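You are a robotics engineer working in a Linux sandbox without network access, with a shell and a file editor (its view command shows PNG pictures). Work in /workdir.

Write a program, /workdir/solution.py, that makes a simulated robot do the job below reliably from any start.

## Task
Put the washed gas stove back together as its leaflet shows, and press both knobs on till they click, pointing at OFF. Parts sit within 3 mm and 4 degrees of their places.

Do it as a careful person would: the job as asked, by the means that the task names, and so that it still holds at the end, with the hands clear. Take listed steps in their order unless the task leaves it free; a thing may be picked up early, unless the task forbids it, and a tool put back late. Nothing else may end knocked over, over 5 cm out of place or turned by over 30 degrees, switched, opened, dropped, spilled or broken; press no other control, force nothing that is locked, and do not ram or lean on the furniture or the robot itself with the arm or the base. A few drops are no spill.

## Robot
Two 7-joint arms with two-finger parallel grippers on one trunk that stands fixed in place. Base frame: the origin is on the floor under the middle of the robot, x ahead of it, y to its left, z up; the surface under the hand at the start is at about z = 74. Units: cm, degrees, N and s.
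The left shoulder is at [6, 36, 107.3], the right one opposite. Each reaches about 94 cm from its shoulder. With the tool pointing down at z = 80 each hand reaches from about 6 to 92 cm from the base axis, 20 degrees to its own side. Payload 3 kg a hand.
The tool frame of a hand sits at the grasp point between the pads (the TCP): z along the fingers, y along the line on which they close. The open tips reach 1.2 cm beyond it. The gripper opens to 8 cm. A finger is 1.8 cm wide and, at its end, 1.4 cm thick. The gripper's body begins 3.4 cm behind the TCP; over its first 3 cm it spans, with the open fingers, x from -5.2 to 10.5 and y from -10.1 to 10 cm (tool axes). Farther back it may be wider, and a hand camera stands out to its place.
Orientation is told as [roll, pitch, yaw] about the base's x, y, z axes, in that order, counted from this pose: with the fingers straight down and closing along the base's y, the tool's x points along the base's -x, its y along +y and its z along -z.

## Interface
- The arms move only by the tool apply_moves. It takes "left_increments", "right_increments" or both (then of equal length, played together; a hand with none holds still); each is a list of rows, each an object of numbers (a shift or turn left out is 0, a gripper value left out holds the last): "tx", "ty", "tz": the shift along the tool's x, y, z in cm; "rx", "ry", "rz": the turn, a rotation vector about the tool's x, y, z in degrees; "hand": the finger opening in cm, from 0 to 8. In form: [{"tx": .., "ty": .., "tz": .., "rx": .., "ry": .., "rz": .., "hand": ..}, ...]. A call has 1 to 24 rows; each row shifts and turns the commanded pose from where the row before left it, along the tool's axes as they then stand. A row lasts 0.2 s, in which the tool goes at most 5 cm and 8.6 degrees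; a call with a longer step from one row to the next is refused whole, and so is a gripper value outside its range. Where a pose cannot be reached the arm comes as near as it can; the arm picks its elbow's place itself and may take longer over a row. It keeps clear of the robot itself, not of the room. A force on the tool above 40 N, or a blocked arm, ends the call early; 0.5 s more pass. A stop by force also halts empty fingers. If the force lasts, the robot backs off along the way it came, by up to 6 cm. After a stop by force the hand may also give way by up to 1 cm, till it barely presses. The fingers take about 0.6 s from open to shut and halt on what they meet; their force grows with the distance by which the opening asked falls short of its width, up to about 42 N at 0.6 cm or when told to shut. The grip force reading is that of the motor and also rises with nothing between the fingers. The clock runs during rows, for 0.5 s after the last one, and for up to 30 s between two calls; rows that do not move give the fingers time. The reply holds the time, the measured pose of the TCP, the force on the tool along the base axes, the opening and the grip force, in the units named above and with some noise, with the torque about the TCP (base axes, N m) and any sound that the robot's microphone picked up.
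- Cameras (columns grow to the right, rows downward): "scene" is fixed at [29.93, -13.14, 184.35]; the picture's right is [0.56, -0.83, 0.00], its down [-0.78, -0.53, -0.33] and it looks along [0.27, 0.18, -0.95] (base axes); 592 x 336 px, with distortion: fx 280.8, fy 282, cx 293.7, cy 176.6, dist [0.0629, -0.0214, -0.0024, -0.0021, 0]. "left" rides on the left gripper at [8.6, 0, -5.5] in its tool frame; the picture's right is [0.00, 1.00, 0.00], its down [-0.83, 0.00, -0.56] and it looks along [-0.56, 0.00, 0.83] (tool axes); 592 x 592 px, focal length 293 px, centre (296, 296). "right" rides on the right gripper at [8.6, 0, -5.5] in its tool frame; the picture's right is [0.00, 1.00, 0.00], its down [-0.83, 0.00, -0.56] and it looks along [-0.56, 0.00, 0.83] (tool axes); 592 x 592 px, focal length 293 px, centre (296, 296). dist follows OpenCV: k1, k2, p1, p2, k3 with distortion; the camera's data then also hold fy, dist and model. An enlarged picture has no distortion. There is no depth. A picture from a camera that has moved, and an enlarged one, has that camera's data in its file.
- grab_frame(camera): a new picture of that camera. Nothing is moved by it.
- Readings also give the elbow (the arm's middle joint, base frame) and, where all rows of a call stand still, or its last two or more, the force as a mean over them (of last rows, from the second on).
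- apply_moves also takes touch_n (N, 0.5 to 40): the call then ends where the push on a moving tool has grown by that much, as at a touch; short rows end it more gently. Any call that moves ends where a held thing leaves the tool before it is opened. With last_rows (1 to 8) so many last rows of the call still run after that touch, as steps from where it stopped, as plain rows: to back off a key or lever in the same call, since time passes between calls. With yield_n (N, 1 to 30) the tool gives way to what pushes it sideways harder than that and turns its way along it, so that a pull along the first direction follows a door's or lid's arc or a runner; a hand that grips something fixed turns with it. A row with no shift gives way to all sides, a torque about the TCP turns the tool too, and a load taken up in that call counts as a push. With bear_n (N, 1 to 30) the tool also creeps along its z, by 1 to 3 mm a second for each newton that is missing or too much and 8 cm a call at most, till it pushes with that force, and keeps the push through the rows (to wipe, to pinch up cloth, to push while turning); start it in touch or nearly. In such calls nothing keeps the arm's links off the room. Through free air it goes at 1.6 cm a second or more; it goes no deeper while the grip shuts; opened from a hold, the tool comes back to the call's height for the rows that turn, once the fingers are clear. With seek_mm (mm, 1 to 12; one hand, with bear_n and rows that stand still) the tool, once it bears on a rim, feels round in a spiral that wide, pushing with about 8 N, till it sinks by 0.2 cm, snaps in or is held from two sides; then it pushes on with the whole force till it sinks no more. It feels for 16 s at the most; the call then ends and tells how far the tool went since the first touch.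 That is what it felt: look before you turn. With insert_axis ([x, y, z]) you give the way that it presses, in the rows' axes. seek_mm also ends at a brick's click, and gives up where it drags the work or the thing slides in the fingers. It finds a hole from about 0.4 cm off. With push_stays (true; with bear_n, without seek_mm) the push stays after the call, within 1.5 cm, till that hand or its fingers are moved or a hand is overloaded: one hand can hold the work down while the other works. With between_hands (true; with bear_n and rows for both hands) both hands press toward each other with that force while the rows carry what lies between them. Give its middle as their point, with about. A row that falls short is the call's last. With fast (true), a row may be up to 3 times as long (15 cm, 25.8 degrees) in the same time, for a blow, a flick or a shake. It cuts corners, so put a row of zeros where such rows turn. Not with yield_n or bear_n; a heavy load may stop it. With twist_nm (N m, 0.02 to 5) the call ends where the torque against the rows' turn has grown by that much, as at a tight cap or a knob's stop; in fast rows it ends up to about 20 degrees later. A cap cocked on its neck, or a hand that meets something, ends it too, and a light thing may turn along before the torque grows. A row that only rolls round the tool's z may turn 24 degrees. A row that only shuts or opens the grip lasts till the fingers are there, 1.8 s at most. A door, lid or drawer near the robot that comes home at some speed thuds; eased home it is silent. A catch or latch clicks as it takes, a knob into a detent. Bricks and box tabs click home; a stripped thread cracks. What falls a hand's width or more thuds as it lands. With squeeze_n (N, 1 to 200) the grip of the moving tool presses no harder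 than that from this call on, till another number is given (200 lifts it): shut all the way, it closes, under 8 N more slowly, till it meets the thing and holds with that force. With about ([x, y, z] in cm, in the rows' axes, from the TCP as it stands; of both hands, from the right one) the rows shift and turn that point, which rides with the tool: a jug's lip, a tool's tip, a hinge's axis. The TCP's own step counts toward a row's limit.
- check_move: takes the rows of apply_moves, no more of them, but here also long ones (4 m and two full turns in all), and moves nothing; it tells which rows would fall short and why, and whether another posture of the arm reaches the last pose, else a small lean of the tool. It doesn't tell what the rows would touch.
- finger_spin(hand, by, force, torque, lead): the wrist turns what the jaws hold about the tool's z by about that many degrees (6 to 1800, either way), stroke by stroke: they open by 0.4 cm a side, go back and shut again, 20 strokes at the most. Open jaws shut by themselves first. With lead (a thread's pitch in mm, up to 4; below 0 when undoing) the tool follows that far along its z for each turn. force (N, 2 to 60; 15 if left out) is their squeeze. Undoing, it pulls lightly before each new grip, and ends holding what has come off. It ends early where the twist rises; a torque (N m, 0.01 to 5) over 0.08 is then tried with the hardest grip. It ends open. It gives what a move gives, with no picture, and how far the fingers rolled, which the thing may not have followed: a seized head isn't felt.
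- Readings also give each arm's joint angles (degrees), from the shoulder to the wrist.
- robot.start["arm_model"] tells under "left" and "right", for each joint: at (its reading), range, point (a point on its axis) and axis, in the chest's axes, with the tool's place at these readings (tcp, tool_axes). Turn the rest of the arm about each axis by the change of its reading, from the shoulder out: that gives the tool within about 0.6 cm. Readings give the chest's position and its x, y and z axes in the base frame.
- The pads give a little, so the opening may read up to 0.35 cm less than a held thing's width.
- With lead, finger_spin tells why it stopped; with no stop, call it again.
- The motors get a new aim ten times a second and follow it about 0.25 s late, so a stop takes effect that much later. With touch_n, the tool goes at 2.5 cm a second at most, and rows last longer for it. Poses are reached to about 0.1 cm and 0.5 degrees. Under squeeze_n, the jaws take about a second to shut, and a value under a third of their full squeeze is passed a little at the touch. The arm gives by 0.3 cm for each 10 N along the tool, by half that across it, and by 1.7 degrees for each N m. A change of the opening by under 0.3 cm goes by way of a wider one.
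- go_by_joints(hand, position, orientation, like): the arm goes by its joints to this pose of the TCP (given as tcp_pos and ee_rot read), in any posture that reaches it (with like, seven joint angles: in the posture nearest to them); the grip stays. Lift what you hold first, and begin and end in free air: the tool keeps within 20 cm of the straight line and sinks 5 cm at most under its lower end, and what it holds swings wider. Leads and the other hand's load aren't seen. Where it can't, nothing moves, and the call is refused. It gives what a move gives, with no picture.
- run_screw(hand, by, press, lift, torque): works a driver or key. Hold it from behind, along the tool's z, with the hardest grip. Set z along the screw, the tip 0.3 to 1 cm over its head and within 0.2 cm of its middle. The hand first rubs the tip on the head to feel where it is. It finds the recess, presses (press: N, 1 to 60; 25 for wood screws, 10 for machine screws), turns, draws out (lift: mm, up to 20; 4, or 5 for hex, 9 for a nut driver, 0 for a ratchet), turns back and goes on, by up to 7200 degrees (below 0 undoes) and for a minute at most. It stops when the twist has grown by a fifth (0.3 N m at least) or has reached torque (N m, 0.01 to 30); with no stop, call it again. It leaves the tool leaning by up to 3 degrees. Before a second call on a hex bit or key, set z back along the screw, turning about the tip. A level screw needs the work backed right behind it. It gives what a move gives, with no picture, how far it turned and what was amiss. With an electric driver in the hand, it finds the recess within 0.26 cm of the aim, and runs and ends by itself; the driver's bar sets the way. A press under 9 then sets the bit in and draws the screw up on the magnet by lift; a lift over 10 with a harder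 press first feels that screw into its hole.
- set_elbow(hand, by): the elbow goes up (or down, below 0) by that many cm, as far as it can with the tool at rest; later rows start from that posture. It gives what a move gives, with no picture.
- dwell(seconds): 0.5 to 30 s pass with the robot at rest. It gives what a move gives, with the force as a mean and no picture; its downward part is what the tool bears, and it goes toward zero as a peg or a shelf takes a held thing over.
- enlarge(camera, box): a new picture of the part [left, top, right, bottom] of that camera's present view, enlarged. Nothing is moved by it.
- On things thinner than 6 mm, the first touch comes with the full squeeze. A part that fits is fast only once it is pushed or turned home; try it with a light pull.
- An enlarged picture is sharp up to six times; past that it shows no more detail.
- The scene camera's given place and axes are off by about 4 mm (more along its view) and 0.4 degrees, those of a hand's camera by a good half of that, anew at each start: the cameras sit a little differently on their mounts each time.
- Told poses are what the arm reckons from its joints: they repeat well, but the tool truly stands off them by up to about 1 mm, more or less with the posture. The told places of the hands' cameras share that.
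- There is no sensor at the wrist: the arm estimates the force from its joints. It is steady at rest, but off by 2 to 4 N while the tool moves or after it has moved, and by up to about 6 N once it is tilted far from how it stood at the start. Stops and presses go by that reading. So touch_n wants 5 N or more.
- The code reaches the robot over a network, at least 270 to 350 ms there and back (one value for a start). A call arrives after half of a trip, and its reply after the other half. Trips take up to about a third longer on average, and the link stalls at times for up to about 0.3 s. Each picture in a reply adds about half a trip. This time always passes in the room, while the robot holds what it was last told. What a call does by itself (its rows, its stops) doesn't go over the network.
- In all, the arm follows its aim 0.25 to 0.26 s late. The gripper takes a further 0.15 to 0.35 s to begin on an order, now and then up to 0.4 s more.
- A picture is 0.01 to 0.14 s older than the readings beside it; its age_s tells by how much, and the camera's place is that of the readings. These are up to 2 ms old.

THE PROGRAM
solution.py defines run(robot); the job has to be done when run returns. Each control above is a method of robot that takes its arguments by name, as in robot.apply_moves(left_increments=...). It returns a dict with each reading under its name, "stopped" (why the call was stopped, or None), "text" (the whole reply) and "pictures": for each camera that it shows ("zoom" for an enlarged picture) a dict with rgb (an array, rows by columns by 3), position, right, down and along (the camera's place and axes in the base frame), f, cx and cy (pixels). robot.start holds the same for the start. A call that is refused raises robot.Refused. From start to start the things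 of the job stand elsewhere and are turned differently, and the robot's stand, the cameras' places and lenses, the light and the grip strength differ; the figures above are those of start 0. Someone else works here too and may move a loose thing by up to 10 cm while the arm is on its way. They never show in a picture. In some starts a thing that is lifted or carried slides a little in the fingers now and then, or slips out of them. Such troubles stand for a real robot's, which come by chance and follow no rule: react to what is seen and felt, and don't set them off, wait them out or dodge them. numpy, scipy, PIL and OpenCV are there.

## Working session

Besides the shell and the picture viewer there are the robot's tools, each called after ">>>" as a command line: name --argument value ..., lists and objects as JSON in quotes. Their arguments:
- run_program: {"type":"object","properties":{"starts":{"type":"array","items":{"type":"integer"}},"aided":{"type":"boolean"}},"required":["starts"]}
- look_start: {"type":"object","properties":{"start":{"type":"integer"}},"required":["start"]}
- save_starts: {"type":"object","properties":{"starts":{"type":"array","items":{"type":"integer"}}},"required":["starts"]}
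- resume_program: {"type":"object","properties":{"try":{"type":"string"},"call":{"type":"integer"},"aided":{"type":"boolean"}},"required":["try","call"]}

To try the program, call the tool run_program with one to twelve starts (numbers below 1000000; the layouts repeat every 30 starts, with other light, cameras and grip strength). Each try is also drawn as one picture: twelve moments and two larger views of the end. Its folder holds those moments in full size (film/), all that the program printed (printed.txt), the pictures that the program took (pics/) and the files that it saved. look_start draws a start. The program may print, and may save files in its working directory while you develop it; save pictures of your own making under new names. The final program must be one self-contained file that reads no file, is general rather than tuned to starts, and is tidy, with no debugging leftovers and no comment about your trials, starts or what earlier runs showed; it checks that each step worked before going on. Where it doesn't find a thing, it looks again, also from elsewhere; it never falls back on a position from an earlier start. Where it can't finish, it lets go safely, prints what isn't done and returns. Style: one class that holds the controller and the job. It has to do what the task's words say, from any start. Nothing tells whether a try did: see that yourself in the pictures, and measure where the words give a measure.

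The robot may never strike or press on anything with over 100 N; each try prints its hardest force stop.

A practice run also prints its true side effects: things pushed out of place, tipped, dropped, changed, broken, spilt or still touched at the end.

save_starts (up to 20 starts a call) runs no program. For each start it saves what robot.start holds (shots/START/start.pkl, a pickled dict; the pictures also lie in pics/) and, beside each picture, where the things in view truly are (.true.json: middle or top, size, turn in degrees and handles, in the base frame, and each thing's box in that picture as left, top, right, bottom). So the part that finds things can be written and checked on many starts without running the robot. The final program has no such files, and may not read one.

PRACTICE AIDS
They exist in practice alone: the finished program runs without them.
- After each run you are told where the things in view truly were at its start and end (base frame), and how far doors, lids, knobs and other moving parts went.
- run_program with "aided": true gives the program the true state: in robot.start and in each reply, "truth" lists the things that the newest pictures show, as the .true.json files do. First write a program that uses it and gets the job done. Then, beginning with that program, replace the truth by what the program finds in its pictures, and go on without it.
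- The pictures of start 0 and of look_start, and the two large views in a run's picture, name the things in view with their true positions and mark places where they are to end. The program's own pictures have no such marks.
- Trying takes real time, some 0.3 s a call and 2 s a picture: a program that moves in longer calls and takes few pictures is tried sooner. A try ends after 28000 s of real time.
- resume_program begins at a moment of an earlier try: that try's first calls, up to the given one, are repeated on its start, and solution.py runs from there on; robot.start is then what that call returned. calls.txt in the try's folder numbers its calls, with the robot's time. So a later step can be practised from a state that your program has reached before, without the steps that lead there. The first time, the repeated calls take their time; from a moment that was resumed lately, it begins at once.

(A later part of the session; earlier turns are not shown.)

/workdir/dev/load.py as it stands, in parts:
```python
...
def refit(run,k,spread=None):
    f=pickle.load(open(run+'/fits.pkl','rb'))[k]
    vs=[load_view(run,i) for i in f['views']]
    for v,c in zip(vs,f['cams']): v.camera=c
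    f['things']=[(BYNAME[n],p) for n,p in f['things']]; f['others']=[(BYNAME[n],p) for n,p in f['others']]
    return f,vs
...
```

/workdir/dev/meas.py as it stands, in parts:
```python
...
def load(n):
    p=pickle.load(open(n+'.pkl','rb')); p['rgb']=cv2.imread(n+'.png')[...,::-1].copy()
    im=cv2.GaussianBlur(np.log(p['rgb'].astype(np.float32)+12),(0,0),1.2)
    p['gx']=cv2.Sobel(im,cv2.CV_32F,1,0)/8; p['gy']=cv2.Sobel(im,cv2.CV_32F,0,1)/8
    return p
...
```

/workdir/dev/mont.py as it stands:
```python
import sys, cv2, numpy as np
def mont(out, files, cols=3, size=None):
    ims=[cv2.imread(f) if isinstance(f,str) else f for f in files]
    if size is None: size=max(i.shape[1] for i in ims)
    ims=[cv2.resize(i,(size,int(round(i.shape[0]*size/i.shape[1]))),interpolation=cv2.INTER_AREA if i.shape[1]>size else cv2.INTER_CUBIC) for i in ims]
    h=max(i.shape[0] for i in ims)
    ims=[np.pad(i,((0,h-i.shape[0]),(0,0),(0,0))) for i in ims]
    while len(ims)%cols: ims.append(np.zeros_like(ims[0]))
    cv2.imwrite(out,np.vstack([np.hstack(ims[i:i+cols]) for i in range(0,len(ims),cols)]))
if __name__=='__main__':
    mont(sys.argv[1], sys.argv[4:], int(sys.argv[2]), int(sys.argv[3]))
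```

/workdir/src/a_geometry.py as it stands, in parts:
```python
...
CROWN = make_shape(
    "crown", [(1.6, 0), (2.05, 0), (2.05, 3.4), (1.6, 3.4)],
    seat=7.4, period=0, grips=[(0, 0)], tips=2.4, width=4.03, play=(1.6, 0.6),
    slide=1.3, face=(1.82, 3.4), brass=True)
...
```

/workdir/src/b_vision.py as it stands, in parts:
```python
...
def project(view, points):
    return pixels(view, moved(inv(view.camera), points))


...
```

```bash
cd /workdir; cat > dev/ev.sh <<'EOF'
#!/bin/bash
# events of a run
for d in /workdir/runs/$1*; do echo "== $d"; grep -E "PICK.*None|CHECK.*None|LOOK_FOR.*None|LOWER.*False|LINE_UP.*None|failed|JOINTS|left the tool|heard [^Ns]|blocked|over 40|SURVEY|memory|short" $d/log.txt | grep -v -E "^\[[0-9] |^\[10 " | cut -c1-${2:-190}; done
EOF
chmod +x dev/ev.sh; dev/ev.sh 009; grep -h CHECK runs/009*/log.txt | cut -c1-100; grep -h " held " runs/009*/log.txt | cut -c1-170
```

```text
== /workdir/runs/009_start1
[12 25s] SURVEY right 58 => None  cpu 0
[109 293s]   JOINTS left [-17.3, -33.8, -10.6, 146.1, -6.3, 67.7, -24.0] -> [-30.1, -33.8, 0.7, 146.8, 0.4, 66.9, -30.0] [37.98, 53.94, 110.03]
[120 321s]   ! apply_moves stopped in row 12 (right hand): the held thing left the tool; the commanded pose is now the measured one heard thud [] [75.48, -19.63, 88.41] [-2.9, -0.6, -1.7] w 
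[120 321s]   travel failed right (61.95 -3.19 88.41 h74.8 l7.9) (75.48 -19.63 88.41 h66.4 l8.0) [-13.8, 44.0, 31.5, 90.7, -20.0, 47.1, -43.9] 2.324843512615501e-06
[120 321s] LINE_UP right ring cover => [(0.14 -3.57 1.40 h59.9 l7.9) None] tool (75.48 -19.63 88.41 h66.4 l8.0) w 0.00 J [-14, 44, 32, 91, -20, 47, -44] cpu 0
[124 332s]   JOINTS right [-46.7, -35.3, 15.4, 146.9, 9.5, 67.5, -37.8] -> [-30.4, -33.7, 0.9, 146.8, 0.4, 66.7, -29.9] [38.02, -54.03, 110.0]
[211 558s]   JOINTS right [-13.1, -34.5, -14.5, 146.6, -8.6, 67.5, -21.9] -> [-30.3, -33.7, 0.8, 146.9, 0.6, 66.7, -30.1] [37.98, -54.02, 109.94]
[215 565s] SURVEY left 36 => None  cpu 0
[269 709s] memory 343 cpu 96.684693431
== /workdir/runs/009_start2
[12 25s] SURVEY right 58 => None  cpu 0
[129 338s] LOOK_FOR crown [94.29 30.56 73.97] => None  cpu 1
[201 570s]   JOINTS right [3.0, -38.9, -28.2, 146.4, -18.4, 69.7, -13.2] -> [-30.6, -33.7, 1.0, 146.8, 0.9, 66.7, -30.3] [38.06, -53.99, 110.01]
[253 691s] memory 343 cpu 127.570249327
== /workdir/runs/009_start6
[12 26s] SURVEY right 58 => None  cpu 0
[164 431s]   ! apply_moves stopped in row 6 (right hand): the held thing left the tool; the commanded pose is now the measured one heard None [] [70.79, -26.75, 79.03] [-1.0, -1.0, -0.1] w 0
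[164 431s] PICK right crown cover => None tool (70.79 -26.75 79.03 h30.3 l0.4) w 0.00 J [7, 41, 1, 102, -2, 37, -21] cpu 0
[208 554s]   JOINTS right [-7.7, -36.0, -19.0, 146.6, -12.1, 68.4, -18.7] -> [-30.2, -33.8, 0.7, 146.9, 0.6, 66.7, -29.9] [37.97, -54.01, 109.96]
[224 593s] LOWER left knob => False tool (54.09 16.58 84.49 h179.7 l0.4) w 3.10 J [-20, 24, 40, 132, -29, 32, -138] cpu 0
[243 639s] LOOK_FOR knob [67.61 46.48 73.98] => None  cpu 2
[247 649s] SURVEY left 36 => None  cpu 0
[253 667s]   JOINTS left [-76.3, -44.7, 39.4, 145.3, 27.8, 74.0, -54.2] -> [-30.4, -33.7, 0.9, 146.8, 0.5, 67.0, -30.1] [37.98, 54.0, 110.02]
[272 715s] memory 342 cpu 95.674249905
== /workdir/runs/009_start7
[11 22s] SURVEY right 58 => None  cpu 0
[156 407s] PICK right crown cover => None tool (85.49 -27.75 79.19 h29.9 l16.3) w 5.81 J [-6, 62, 16, 70, -11, 35, -22] cpu 0
[183 482s]   JOINTS right [-17.2, -34.1, -10.8, 146.6, -6.4, 67.4, -23.9] -> [-29.4, -33.5, -0.1, 146.6, 0.1, 67.2, -29.7] [37.99, -54.03, 110.04]
[247 649s] memory 343 cpu 86.705503451
[62 168s] CHECK left drip ring => (0.10 0.04 6.26 h-0.0 l0.1)  cpu 1
[83 222s] CHECK left burner base => (0.05 0.04 6.64 h0.0 l0.2)  cpu 1
[107 280s] CHECK left flame ring => (0.03 -0.10 8.36 h-0.0 l0.1)  cpu 1
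[147 384s] CHECK right ring cover => (0.01 0.00 9.71 h-0.0 l0.8)  cpu 1
[167 432s] CHECK right crown => (-0.05 -0.02 7.54 h0.0 l0.2)  cpu 1
[189 486s] CHECK right crown cover => (0.02 0.02 10.22 h0.0 l1.3)  cpu 1
[209 546s] CHECK right pan support => (-0.03 -0.05 7.42 h0.2 l0.4)  cpu 1
[243 633s] CHECK right knob => (-11.22 10.54 7.83 h-0.4 l1.5)  cpu 1
[268 702s] CHECK right knob => (-11.23 -10.64 7.83 h0.2 l1.6)  cpu 1
[61 166s] CHECK left drip ring => (0.11 0.01 6.30 h0.0 l0.3)  cpu 1
[81 214s] CHECK left burner base => (0.03 -0.04 6.65 h0.0 l0.4)  cpu 1
[103 265s] CHECK left flame ring => (-0.09 -0.07 8.38 h0.0 l0.2)  cpu 1
[124 321s] CHECK right ring cover => (0.02 0.03 9.72 h0.0 l0.2)  cpu 1
[151 393s] CHECK right crown => (-0.04 -0.08 7.49 h-0.0 l0.7)  cpu 1
[171 443s] CHECK right crown cover => (-0.04 0.11 10.22 h0.0 l0.7)  cpu 1
[199 557s] CHECK right pan support => (0.11 0.01 7.34 h0.0 l0.4)  cpu 1
[227 626s] CHECK left knob => (-11.22 10.59 7.69 h-0.3 l1.1)  cpu 1
[252 685s] CHECK left knob => (-11.22 -10.61 7.76 h1.0 l0.8)  cpu 1
[60 162s] CHECK left drip ring => (0.04 0.01 6.23 h-0.0 l0.1)  cpu 1
[80 211s] CHECK left burner base => (-0.05 -0.01 6.63 h0.0 l0.3)  cpu 1
[104 271s] CHECK left flame ring => (-0.05 0.04 8.35 h0.0 l0.1)  cpu 1
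[130 344s] CHECK right ring cover => (-0.06 0.06 9.69 h0.0 l0.2)  cpu 1
[154 403s] CHECK right crown => (0.03 0.01 7.57 h0.0 l0.2)  cpu 1
[185 481s] CHECK right crown cover => (-0.10 0.04 10.24 h0.0 l0.1)  cpu 1
[206 542s] CHECK right pan support => (0.06 -0.05 7.47 h-0.1 l0.1)  cpu 1
[238 623s] CHECK left knob => (-11.18 10.60 7.79 h0.2 l0.2)  cpu 1
[271 708s] CHECK right knob => (-11.25 -10.64 7.83 h-0.0 l1.0)  cpu 1
[59 153s] CHECK left drip ring => (-0.12 -0.06 6.26 h-0.0 l0.4)  cpu 1
[79 203s] CHECK left burner base => (-0.06 -0.02 6.65 h-0.0 l0.2)  cpu 1
[103 263s] CHECK left flame ring => (-0.01 -0.11 8.32 h-0.0 l0.4)  cpu 1
[129 335s] CHECK right ring cover => (-0.09 -0.03 9.66 h0.0 l0.5)  cpu 1
[150 390s] CHECK right crown => (-0.04 -0.01 7.58 h-0.0 l0.4)  cpu 1
[177 455s] CHECK right crown cover => (-0.08 -0.09 10.16 h-0.0 l0.3)  cpu 1
[200 521s] CHECK left pan support => (0.02 -0.07 7.38 h0.2 l0.3)  cpu 1
[223 581s] CHECK left knob => (-11.21 10.59 7.79 h-0.2 l1.2)  cpu 1
[246 642s] CHECK left knob => (-11.23 -10.60 7.77 h0.2 l1.3)  cpu 1
[54 150s]    held (65.33 -4.21 83.58 h-14.7 l0.5) TRUE [65.4, -4.2, 84.7] h93 l0 foot 83.6 change (0.02 -0.15 -0.05 h0.0 l0.3)
[75 205s]    held (65.12 -4.02 83.88 h-59.9 l0.3) TRUE [65.2, -4.0, 85.1] h-58 l0 foot 84.0 change (-0.09 -0.12 -0.00 h-0.0 l0.2)
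[97 260s]    held (65.12 -4.13 85.13 h-30.1 l0.1) TRUE [65.2, -4.1, 86.2] h-74 l0 foot 85.2 change (0.03 -0.01 -0.41 h-0.0 l0.3)
[99 263s]    held (65.29 -4.00 85.66 h-30.1 l0.2) TRUE [65.3, -4.0, 86.7] h-74 l0 foot 85.7 change (-0.02 -0.03 0.04 h0.0 l0.1)
[120 321s]   ! apply_moves stopped in row 12 (right hand): the held thing left the tool; the commanded pose is now the measured one heard thud [] [75.48, -19.63, 88.41] [
[137 363s]    held (65.46 -4.33 87.18 h-45.0 l0.2) TRUE [65.4, -4.2, 87.8] h147 l0 foot 87.2 change (0.18 -0.11 0.05 h-0.0 l0.4)
[139 366s]    held (65.37 -4.06 87.02 h-45.0 l0.2) TRUE [65.3, -3.9, 87.6] h147 l0 foot 87.0 change (0.00 -0.04 0.08 h-0.0 l0.0)
[159 416s]    held (65.42 -4.19 84.84 h-14.8 l0.8) TRUE [65.3, -4.1, 86.6] h-132 l0 foot 84.9 change (0.06 -0.06 0.05 h-0.0 l0.6)
[179 466s]    held (65.37 -4.36 87.60 h29.8 l0.6) TRUE [65.3, -4.2, 88.4] h-114 l0 foot 87.6 change (0.01 -0.22 0.07 h-0.0 l0.5)
[181 469s]    held (65.43 -4.10 87.54 h30.3 l0.1) TRUE [65.4, -4.0, 88.3] h-113 l1 foot 87.5 change (-0.01 0.03 0.01 h-0.0 l0.2)
[201 528s]    held (65.35 -4.07 85.05 h0.1 l0.3) TRUE [65.2, -4.0, 87.7] h0 l0 foot 85.1 change (0.09 -0.03 0.03 h-0.2 l0.2)
[231 607s]    held (54.51 6.46 85.23 h-1.5 l0.1) TRUE [54.3, 6.5, 86.3] h-1 l0 foot 85.2 change (0.29 -0.08 0.20 h-1.3 l0.5)
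[234 611s]    held (54.22 6.51 85.10 h0.2 l0.1) TRUE [54.0, 6.6, 86.2] h0 l0 foot 85.1 change (0.00 -0.02 -0.00 h-0.1 l0.1)
[260 685s]    held (54.36 -14.70 85.03 h-0.9 l1.5) TRUE [54.2, -14.6, 86.2] h-1 l0 foot 85.0 change (0.15 0.02 0.12 h-1.0 l1.3)
[53 149s]    held (65.16 -3.98 83.47 h-15.2 l0.2) TRUE [65.2, -4.0, 84.6] h-17 l0 foot 83.6 change (-0.10 -0.06 -0.05 h0.0 l0.3)
[73 198s]    held (65.27 -4.14 83.85 h-44.9 l0.4) TRUE [65.4, -4.2, 85.1] h-80 l0 foot 84.0 change (0.01 -0.07 0.04 h0.0 l0.4)
[93 246s]    held (65.32 -4.14 85.58 h-30.0 l0.4) TRUE [65.4, -4.2, 86.6] h150 l0 foot 85.7 change (0.13 -0.17 0.02 h-0.0 l0.2)
[95 248s]    held (65.26 -4.04 85.60 h-30.0 l0.2) TRUE [65.3, -4.1, 86.7] h150 l0 foot 85.7 change (-0.01 0.02 -0.02 h-0.0 l0.0)
[116 304s]    held (65.32 -4.38 87.08 h30.4 l0.3) TRUE [65.3, -4.2, 87.6] h34 l0 foot 87.1 change (-0.02 -0.18 0.04 h-0.0 l0.1)
[143 377s]    held (65.24 -4.25 84.93 h30.2 l1.3) TRUE [65.2, -4.1, 86.6] h34 l0 foot 84.9 change (-0.06 -0.12 0.13 h0.0 l1.0)
[163 426s]    held (65.36 -4.26 87.57 h30.5 l0.7) TRUE [65.3, -4.1, 88.3] h79 l0 foot 87.5 change (-0.01 -0.14 0.04 h0.0 l0.5)
[191 539s]    held (65.51 -4.35 84.95 h90.3 l0.6) TRUE [65.6, -4.2, 87.5] h-180 l1 foot 84.7 change (-0.11 -0.10 -0.02 h0.2 l0.4)
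[215 601s]    held (53.82 6.65 85.05 h-3.0 l1.2) TRUE [53.8, 6.6, 86.3] h-3 l1 foot 85.1 change (-0.16 0.06 0.10 h-3.1 l1.2)
[218 604s]    held (53.95 6.58 84.99 h0.2 l0.2) TRUE [53.9, 6.5, 86.2] h0 l1 foot 85.0 change (-0.03 -0.01 0.03 h0.4 l0.2)
[241 662s]    held (54.01 -14.53 85.09 h-19.4 l1.3) TRUE [54.1, -14.6, 86.4] h-19 l0 foot 85.2 change (0.02 0.03 0.08 h-19.3 l1.5)
[244 666s]    held (53.99 -14.54 84.96 h-0.0 l0.3) TRUE [54.1, -14.5, 86.3] h1 l1 foot 85.1 change (-0.00 0.01 0.03 h-0.0 l0.5)
[52 144s]    held (65.18 5.94 83.67 h-29.6 l0.4) TRUE [65.1, 5.9, 84.7] h-30 l0 foot 83.6 change (-0.10 -0.14 -0.01 h0.0 l0.2)
[72 194s]    held (65.31 5.92 84.11 h-29.7 l0.5) TRUE [65.3, 5.9, 85.2] h41 l1 foot 84.1 change (0.03 -0.11 -0.06 h-0.0 l0.5)
[94 250s]    held (65.23 6.31 85.60 h60.4 l1.8) TRUE [65.2, 6.3, 86.5] h-9 l2 foot 85.4 change (0.22 0.30 -0.10 h-0.0 l1.8)
[96 253s]    held (65.29 6.10 85.78 h60.4 l0.0) TRUE [65.3, 6.1, 86.7] h-9 l0 foot 85.7 change (0.01 -0.04 -0.02 h-0.0 l0.2)
[120 324s]    held (65.54 5.77 87.06 h-60.0 l0.1) TRUE [65.5, 5.9, 87.6] h-60 l0 foot 87.1 change (0.20 -0.00 0.06 h-0.0 l0.3)
[122 327s]    held (65.37 5.90 87.06 h-60.0 l0.1) TRUE [65.3, 6.1, 87.6] h-60 l0 foot 87.0 change (0.01 0.02 0.02 h-0.0 l0.1)
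[144 384s]    held (65.57 5.69 84.91 h44.9 l0.7) TRUE [65.5, 5.8, 86.6] h25 l1 foot 84.9 change (-0.13 -0.18 0.06 h0.0 l0.5)
[146 386s]    held (65.37 5.86 84.82 h45.4 l0.5) TRUE [65.3, 6.0, 86.5] h26 l0 foot 84.8 change (-0.05 -0.00 -0.00 h0.0 l0.3)
[164 431s]   ! apply_moves stopped in row 6 (right hand): the held thing left the tool; the commanded pose is now the measured one heard None [] [70.79, -26.75, 79.03] [-
[177 465s]    held (65.61 5.82 87.54 h-29.7 l0.8) TRUE [65.6, 6.0, 88.3] h1 l0 foot 87.5 change (0.10 -0.04 0.12 h0.0 l0.7)
[198 525s]    held (65.50 5.70 84.98 h90.0 l0.3) TRUE [65.4, 5.8, 87.6] h-180 l0 foot 84.9 change (-0.07 -0.03 0.03 h0.2 l0.1)
[222 586s]    held (54.11 16.49 85.27 h1.3 l0.5) TRUE [54.0, 16.4, 86.3] h1 l0 foot 85.2 change (-0.02 0.11 0.14 h0.6 l0.6)
[228 598s]    held (54.01 16.51 85.16 h0.6 l0.3) TRUE [53.9, 16.5, 86.2] h0 l1 foot 85.0 change (-0.01 -0.03 0.04 h0.1 l0.1)
[231 608s]   ! apply_moves stopped in row 4 (left hand): it sank and bears again, or is held from two sides; the commanded pose is now th heard snap [] [54.18, 16.65, 83.
[263 691s]    held (54.27 -4.87 84.98 h0.1 l0.8) TRUE [54.2, -4.7, 86.1] h0 l0 foot 85.0 change (0.17 -0.06 0.06 h-0.3 l1.1)
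[51 135s]    held (75.22 10.81 83.54 h-14.8 l0.3) TRUE [75.3, 10.8, 84.6] h78 l0 foot 83.6 change (-0.03 -0.10 -0.01 h-0.0 l0.3)
[71 186s]    held (75.28 10.90 83.95 h30.0 l0.6) TRUE [75.3, 10.9, 85.1] h25 l0 foot 84.0 change (-0.02 0.03 -0.05 h-0.0 l0.4)
[93 242s]    held (75.02 11.24 86.02 h60.2 l0.3) TRUE [75.1, 11.3, 87.0] h76 l0 foot 86.1 change (0.19 0.28 0.07 h0.0 l0.4)
[95 245s]    held (75.25 10.90 85.70 h60.1 l0.4) TRUE [75.3, 11.0, 86.6] h76 l0 foot 85.7 change (-0.03 -0.04 0.02 h0.0 l0.3)
[117 309s]    held (75.98 10.51 86.96 h-0.1 l0.2) TRUE [75.7, 10.7, 87.5] h-7 l0 foot 86.9 change (0.49 -0.28 0.01 h-0.0 l0.2)
[119 312s]    held (75.48 10.84 87.02 h-0.1 l0.2) TRUE [75.2, 11.0, 87.5] h-7 l0 foot 87.0 change (0.01 -0.01 -0.05 h-0.0 l0.0)
[142 374s]    held (75.57 10.62 84.90 h15.1 l0.3) TRUE [75.5, 10.8, 86.6] h72 l0 foot 84.9 change (0.02 -0.18 0.06 h0.0 l0.1)
[169 438s]    held (75.64 10.78 87.45 h44.5 l0.5) TRUE [75.4, 10.9, 88.2] h57 l0 foot 87.5 change (-0.03 -0.05 0.01 h0.0 l0.6)
[192 505s]    held (75.29 10.89 84.81 h90.2 l0.2) TRUE [75.3, 11.0, 87.5] h0 l0 foot 84.8 change (0.01 0.08 0.02 h0.1 l0.2)
[214 557s]    held (63.89 21.53 85.26 h0.7 l0.8) TRUE [63.9, 21.5, 86.4] h1 l1 foot 85.2 change (0.01 -0.04 0.13 h0.6 l0.6)
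[237 620s]    held (63.97 0.29 85.35 h0.6 l0.6) TRUE [63.9, 0.3, 86.4] h1 l0 foot 85.3 change (-0.03 -0.02 0.19 h0.4 l0.6)
```

View /workdir/runs/009_start7/film.png

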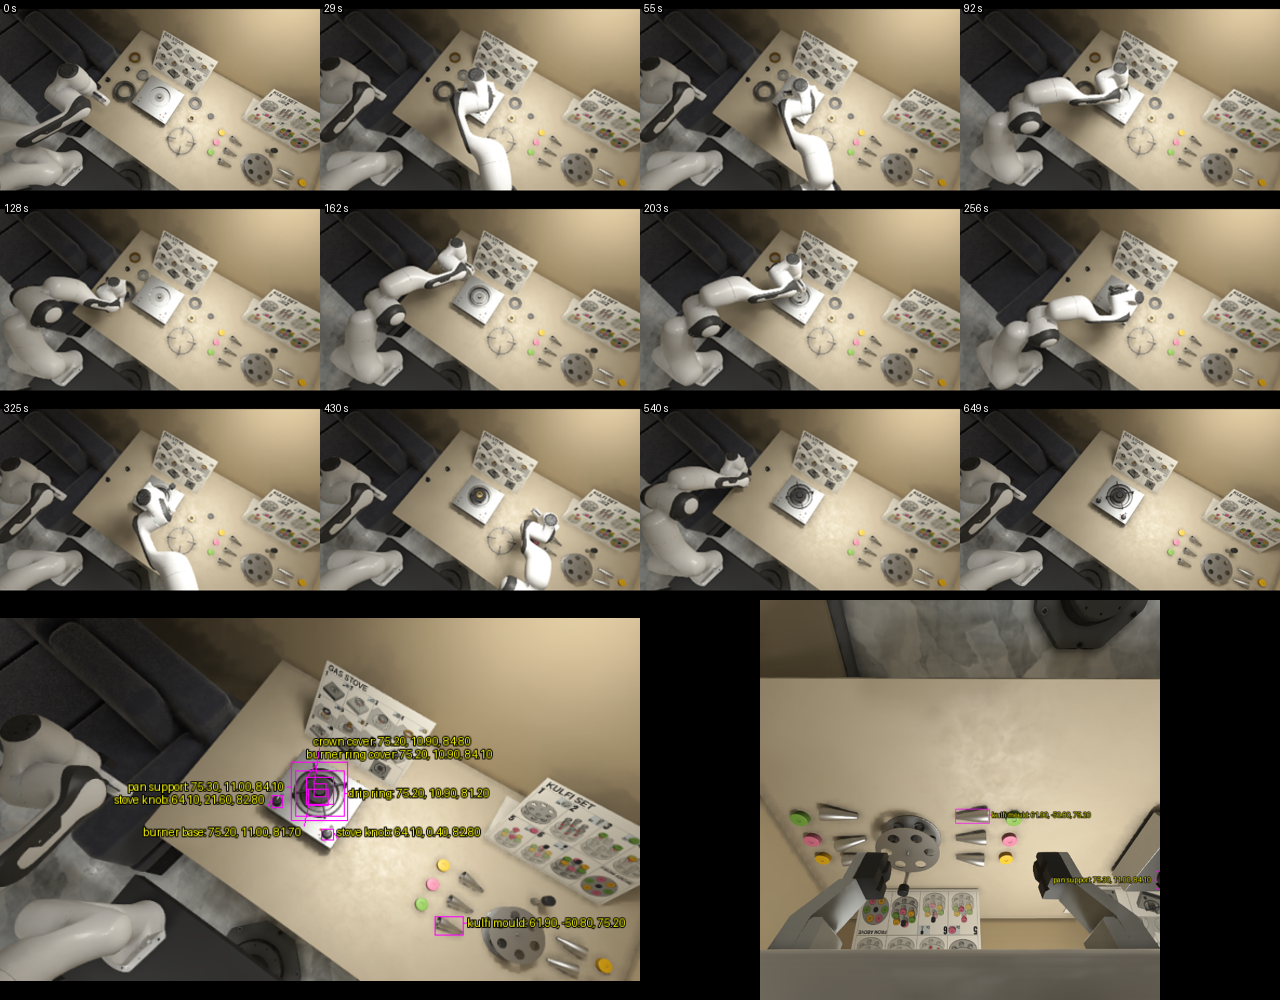

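```bash
cd /workdir && grep -E "^\[(11[0-9]|12[0-9]|13[0-5]) " runs/009_start1/log.txt | cut -c1-220; echo; grep -E "^\[(15[0-9]|16[0-7]) " runs/009_start7/log.txt | cut -c1-260; echo;  grep -E "^\[(21[0-9]|22[0-9]|23[0-5]) " runs/009_start6/log.txt | grep -v " spot " | cut -c1-290; echo; grep -h -E "PICK.*None|left the tool" runs/008*/log.txt | cut -c1-200
```

```text
[113 301s]    fit 37 spot ring cover [35, 36] (88.34 -33.55 73.89 h0.0 l0.0) -> (88.31 -33.47 73.92 h0.0 l0.0) q0.81 TRUE [88.2, -33.4, 74.5] h-168 l0 foot 74.0
[113 301s] LOOK_FOR ring cover [ 88.34 -33.55  73.9 ] => (88.31 -33.47 73.92 h0.0 l0.0)  cpu 2
[113 301s] FIND ring cover None => (88.31 -33.47 73.92 h0.0 l0.0)  cpu 7
[113 301s] PLAN ring cover (88.31 -33.47 73.92 h0.0 l0.0) => [right (-3.10 1.79 1.49 h60.0 l8.0)]  cpu 0
[115 308s]    fit 38 pick ring cover [37] (88.31 -33.47 73.92 h0.0 l0.0) -> (88.28 -33.46 73.95 h0.0 l0.0) q0.68 TRUE [88.2, -33.4, 74.5] h-168 l0 foot 74.0
[119 317s] PICK right ring cover => (0.14 -3.57 1.40 h59.9 l7.9) tool (85.15 -31.68 78.88 h60.0 l7.9) w 2.39 J [-12, 69, 25, 56, -20, 55, -52] cpu 0
[120 321s]   ! apply_moves stopped in row 12 (right hand): the held thing left the tool; the commanded pose is now the measured one heard thud [] [75.48, -19.63, 88.41] [-2.9, -0.6, -1.7] w 0.0
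[120 321s]   travel failed right (61.95 -3.19 88.41 h74.8 l7.9) (75.48 -19.63 88.41 h66.4 l8.0) [-13.8, 44.0, 31.5, 90.7, -20.0, 47.1, -43.9] 2.324843512615501e-06
[120 321s] LINE_UP right ring cover => [(0.14 -3.57 1.40 h59.9 l7.9) None] tool (75.48 -19.63 88.41 h66.4 l8.0) w 0.00 J [-14, 44, 32, 91, -20, 47, -44] cpu 0
[122 324s] LET_GO right ring cover => None tool (75.58 -19.87 91.89 h66.3 l8.0) w 0.60 J [-15, 41, 33, 90, -18, 51, -45] cpu 0
[122 324s] PUT right ring cover => [ 78.77 -21.01  87.  ]  cpu 0
[124 332s]   JOINTS right [-46.7, -35.3, 15.4, 146.9, 9.5, 67.5, -37.8] -> [-30.4, -33.7, 0.9, 146.8, 0.4, 66.7, -29.9] [38.02, -54.03, 110.0]
[128 339s]    fit 39 spot ring cover [38, 39] (87.91 -32.17 73.89 h0.0 l0.0) -> (87.79 -32.09 73.92 h0.0 l0.0) q0.70 TRUE [87.7, -32.0, 74.5] h-164 l0 foot 74.0
[128 339s] LOOK_FOR ring cover [ 78.77 -21.01  87.  ] => (87.79 -32.09 73.92 h0.0 l0.0)  cpu 2
[128 339s] FIND ring cover [ 78.77 -21.01  87.  ] => (87.79 -32.09 73.92 h0.0 l0.0)  cpu 2
[128 339s] PLAN ring cover (87.79 -32.09 73.92 h0.0 l0.0) => [right (-3.10 -1.79 1.49 h120.0 l8.0)]  cpu 0
[131 349s]    fit 40 pick ring cover [40] (87.79 -32.09 73.92 h0.0 l0.0) -> (87.81 -32.04 73.93 h0.0 l0.0) q0.77 TRUE [87.7, -32.0, 74.5] h-164 l0 foot 74.0
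[135 358s] PICK right ring cover => (-0.25 -3.58 1.54 h119.7 l8.2) tool (84.67 -33.87 78.89 h119.7 l8.2) w 2.44 J [-12, 68, 26, 58, -38, 58, -101] cpu 0

[150 390s]    fit 48 inspect crown [46, 47] (75.50 10.81 81.30 h-0.3 l0.0) -> (75.46 10.80 81.48 h-0.3 l0.4) q0.80 TRUE [75.4, 11.0, 83.1] h72 l0 foot 81.4
[150 390s] CHECK right crown => (-0.04 -0.01 7.58 h-0.0 l0.4)  cpu 1
[150 390s] FIT_PART crown (0.00 0.00 7.40 h0.0 l0.0) => True  cpu 7
[150 390s]    fit 49 spot crown cover [0, 1] (81.80 46.30 73.91 h0.0 l0.0) -> (81.92 46.38 73.91 h-0.0 l0.0) q0.51 TRUE [85.2, -27.5, 74.7] h3 l0 foot 74.0
[150 390s]    fit 50 spot crown cover [0, 1] (66.16 53.18 73.91 h0.0 l0.0) -> (65.91 53.45 73.92 h-0.0 l0.0) q0.48 TRUE [85.2, -27.5, 74.7] h3 l0 foot 74.0
[150 390s]    fit 51 spot crown cover [0, 1] (86.90 -12.29 73.91 h0.0 l0.0) -> (87.11 -12.38 73.93 h0.0 l0.0) q0.47 TRUE [85.2, -27.5, 74.7] h3 l0 foot 74.0
[150 390s]    fit 52 spot crown cover [0, 1] (102.77 11.64 73.91 h0.0 l0.0) -> (102.83 11.79 73.91 h0.0 l0.0) q0.58 TRUE [85.2, -27.5, 74.7] h3 l0 foot 74.0
[150 390s]    fit 53 spot crown cover [0, 1] (87.54 -12.52 73.91 h0.0 l0.0) -> (87.20 -12.43 73.89 h-0.0 l0.0) q0.47 TRUE [85.2, -27.5, 74.7] h3 l0 foot 74.0
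[150 390s]    fit 54 spot crown cover [0, 1] (100.24 -5.58 73.91 h0.0 l0.0) -> (100.25 -5.57 73.91 h0.0 l0.0) q0.43 TRUE [85.2, -27.5, 74.7] h3 l0 foot 74.0
[150 390s]    fit 55 spot crown cover [2, 3] (85.57 -27.72 73.90 h0.0 l0.0) -> (85.49 -27.84 73.91 h0.0 l0.0) q0.76 TRUE [85.2, -27.5, 74.7] h3 l0 foot 74.0
[150 390s]    fit 56 spot crown cover [2, 3] (87.38 -13.69 73.90 h0.0 l0.0) -> (87.48 -13.67 73.90 h0.0 l0.0) q0.58 TRUE [85.2, -27.5, 74.7] h3 l0 foot 74.0
[154 402s]    fit 57 spot crown cover [48, 49] (85.49 -27.59 73.90 h0.0 l0.0) -> (85.43 -27.73 73.92 h-0.0 l0.0) q0.78 TRUE [85.2, -27.5, 74.7] h3 l0 foot 74.0
[154 402s] LOOK_FOR crown cover [ 85.49 -27.84  73.91] => (85.43 -27.73 73.92 h-0.0 l0.0)  cpu 1
[154 402s] FIND crown cover None => (85.43 -27.73 73.92 h-0.0 l0.0)  cpu 5
[154 402s] PLAN crown cover (85.43 -27.73 73.92 h-0.0 l0.0) => [right (0.00 0.00 1.80 h30.0 l16.0)]  cpu 0
[156 407s]    fit 58 pick crown cover [50] (85.43 -27.73 73.92 h-0.0 l0.0) -> (85.42 -27.78 73.92 h-0.0 l0.0) q0.03 TRUE [85.3, -35.0, 74.7] h12 l0 foot 74.0
[156 407s] PICK right crown cover => None tool (85.49 -27.75 79.19 h29.9 l16.3) w 5.81 J [-6, 62, 16, 70, -11, 35, -22] cpu 0
[160 414s]    fit 59 spot crown cover [51, 52] (85.43 -35.19 73.90 h0.0 l0.0) -> (85.45 -35.26 73.93 h-0.0 l0.0) q0.76 TRUE [85.3, -35.0, 74.7] h12 l0 foot 74.0
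[160 414s] LOOK_FOR crown cover [ 85.43 -27.73  73.92] => (85.45 -35.26 73.93 h-0.0 l0.0)  cpu 2
[160 414s] FIND crown cover [ 85.43 -27.73  73.92] => (85.45 -35.26 73.93 h-0.0 l0.0)  cpu 2
[160 414s] PLAN crown cover (85.45 -35.26 73.93 h-0.0 l0.0) => [right (0.00 0.00 1.80 h-15.0 l16.0)]  cpu 0
[162 420s]    fit 60 pick crown cover [53] (85.45 -35.26 73.93 h-0.0 l0.0) -> (85.46 -35.18 73.95 h-0.0 l0.0) q0.65 TRUE [85.3, -35.0, 74.7] h12 l0 foot 74.0
[166 430s] PICK right crown cover => (0.51 -0.03 1.77 h-15.0 l15.9) tool (85.47 -35.13 79.25 h-15.0 l15.9) w 4.27 J [-1, 59, 3, 72, -12, 34, 24] cpu 0

[212 561s] LOOK_FOR knob [67.61 46.48 73.98] => (67.74 46.55 73.95 h-176.9 l0.0)  cpu 2
[212 561s] FIND knob None => (67.74 46.55 73.95 h-176.9 l0.0)  cpu 6
[212 561s] PLAN knob (67.74 46.55 73.95 h-176.9 l0.0) => [left (0.00 0.00 1.90 h180.0 l0.0)]  cpu 0
[214 566s]    fit 70 pick knob [66] (67.74 46.55 73.95 h-176.9 l0.0) -> (67.74 46.54 73.97 h-176.4 l0.0) q0.71 TRUE [67.7, 46.5, 75.1] h-176 l0 foot 74.0
[218 576s] PICK left knob => (0.03 0.07 1.85 h179.8 l0.1) tool (67.77 46.48 79.29 h3.4 l0.1) w 3.10 J [-12, 37, 2, 109, -3, 34, -4] cpu 0
[221 586s]    fit 71 in_hand knob [67] (54.13 16.38 85.13 h0.7 l0.1) -> (54.06 16.48 85.24 h1.5 l0.5) q0.78 TRUE [54.0, 16.4, 86.3] h1 l0 foot 85.2
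[222 586s]    fit 72 in_hand knob [68] (54.06 16.48 85.24 h1.5 l0.5) -> (54.11 16.49 85.27 h1.3 l0.5) q0.73 TRUE [54.0, 16.4, 86.3] h1 l0 foot 85.2
[222 586s]    fit 73 pointed knob [68] (54.11 16.49 85.27 h1.3 l0.5) -> (54.08 16.49 85.27 h1.3 l0.5) q0.78 TRUE [54.0, 16.4, 86.3] h1 l0 foot 85.2
[222 586s]    held (54.11 16.49 85.27 h1.3 l0.5) TRUE [54.0, 16.4, 86.3] h1 l0 foot 85.2 change (-0.02 0.11 0.14 h0.6 l0.6)
[222 586s] LINE_UP left knob => [(0.01 -0.03 1.71 h179.2 l0.5) [0.13 (53.99 16.55 81.67 h0.4 l0.0) 0.0]] tool (54.10 16.46 86.98 h-179.5 l0.1) w 3.10 J [-23, 20, 43, 133, -24, 35, -140] cpu 1
[224 593s]   ! apply_moves stopped in row 11 (left hand): the force on the tool changed by as much as was asked; the commanded pose now l heard None [] [54.09, 16.58, 84.49] [0.8, -0.1, 1.7] w 3.1
[224 593s] LOWER left knob => False tool (54.09 16.58 84.49 h179.7 l0.4) w 3.10 J [-20, 24, 40, 132, -29, 32, -138] cpu 0
[227 598s]    fit 74 in_hand knob [69] (54.02 16.54 85.12 h0.5 l0.3) -> (53.96 16.51 85.13 h0.4 l0.6) q0.79 TRUE [53.9, 16.5, 86.2] h0 l1 foot 85.0
[228 598s]    fit 75 in_hand knob [70] (53.96 16.51 85.13 h0.4 l0.6) -> (54.01 16.51 85.16 h0.5 l0.3) q0.75 TRUE [53.9, 16.5, 86.2] h0 l1 foot 85.0
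[228 598s]    fit 76 pointed knob [70] (54.01 16.51 85.16 h0.5 l0.3) -> (53.99 16.51 85.16 h0.6 l0.3) q0.79 TRUE [53.9, 16.5, 86.2] h0 l1 foot 85.0
[228 598s]    held (54.01 16.51 85.16 h0.6 l0.3) TRUE [53.9, 16.5, 86.2] h0 l1 foot 85.0 change (-0.01 -0.03 0.04 h0.1 l0.1)
[228 598s] LINE_UP left knob => [(-0.00 -0.00 1.67 h179.1 l0.5) [0.13 (53.99 16.55 81.67 h0.4 l0.0) 0.0]] tool (54.03 16.49 86.83 h179.7 l0.8) w 3.10 J [-22, 20, 43, 132, -25, 36, -141] cpu 1
[230 605s]   ! apply_moves stopped in row 11 (left hand): the force on the tool changed by as much as was asked; the commanded pose now l heard None [] [54.09, 16.54, 84.5] [0.6, 1.3, 2.7] w 3.1
[231 608s]   ! apply_moves stopped in row 4 (left hand): it sank and bears again, or is held from two sides; the commanded pose is now th heard snap [] [54.18, 16.65, 83.51] [-0.4, -1.0, 2.6] w 3.1
[231 608s] LOWER left knob => True tool (54.18 16.65 83.51 h179.8 l0.2) w 3.10 J [-19, 25, 38, 132, -30, 32, -137] cpu 0
[233 611s] LET_GO left knob => None tool (54.18 16.65 86.95 h179.8 l0.2) w 4.60 J [-23, 20, 43, 133, -25, 35, -141] cpu 0
[233 611s] PUT left knob => [54.18 16.66 81.84]  cpu 1

[67 240s] PICK left burner base => None tool (73.25 37.77 79.57 h45.0 l0.4) w 0.00 J [6, 44, -8, 97, 9, 40, 38] cpu 0
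[118 387s] PICK right ring cover => None tool (73.48 -11.53 78.82 h75.1 l0.1) w 0.00 J [21, 51, -2, 83, 2, 45, -56] cpu 0
[192 625s]   ! apply_moves stopped in row 11 (left hand): the held thing left the tool; the commanded pose is now the measured one heard None [] [51.13, -18.94, 91.63] [-0.3, -0.1, 0.0] w 0.0
[46 179s] PICK left drip ring => None tool (59.90 27.67 79.84 h-60.4 l0.1) w 0.96 J [1, 27, 7, 127, -7, 26, -46] cpu 0
[234 788s] PICK right pan support => None tool (48.69 -32.10 82.15 h77.4 l0.4) w 2.56 J [26, 12, -18, 150, 10, 19, -79] cpu 0
[47 183s] PICK left drip ring => None tool (50.81 20.12 79.32 h-59.7 l0.4) w 0.00 J [14, 21, 5, 141, -6, 18, -35] cpu 0
```

```bash
cd /workdir && python3 - <<'EOF'
exec(open('/workdir/dev/load.py').read())
ims=[]
for run in ('runs/009_start1','runs/009_start7'):
    fs=pickle.load(open(run+'/fits.pkl','rb'))
    for k,f in enumerate(fs):
        if f['things'][0][0]=='crown' and f['who'] in('pick','in_hand','inspect'):
            f,vs=refit(run,k); v=vs[0]
            s,p=CROWN,f['result'][0]; size=500; c=project(v,(p@(0,0,s.height/2,1))[None,:3])[0]; h=v.f*3.5/norm(v.camera[:3,3]-p[:3,3]); kk=size/2/h
            M=np.array([[kk,0,size/2-kk*c[0]],[0,kk,size/2-kk*c[1]]])
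            ims.append(cv2.warpAffine(v.rgb[...,::-1].copy(),M,(size,size),flags=cv2.INTER_CUBIC))
mont('dev/o.png',ims[:6],3)
EOF
```

```text
(no output)
```

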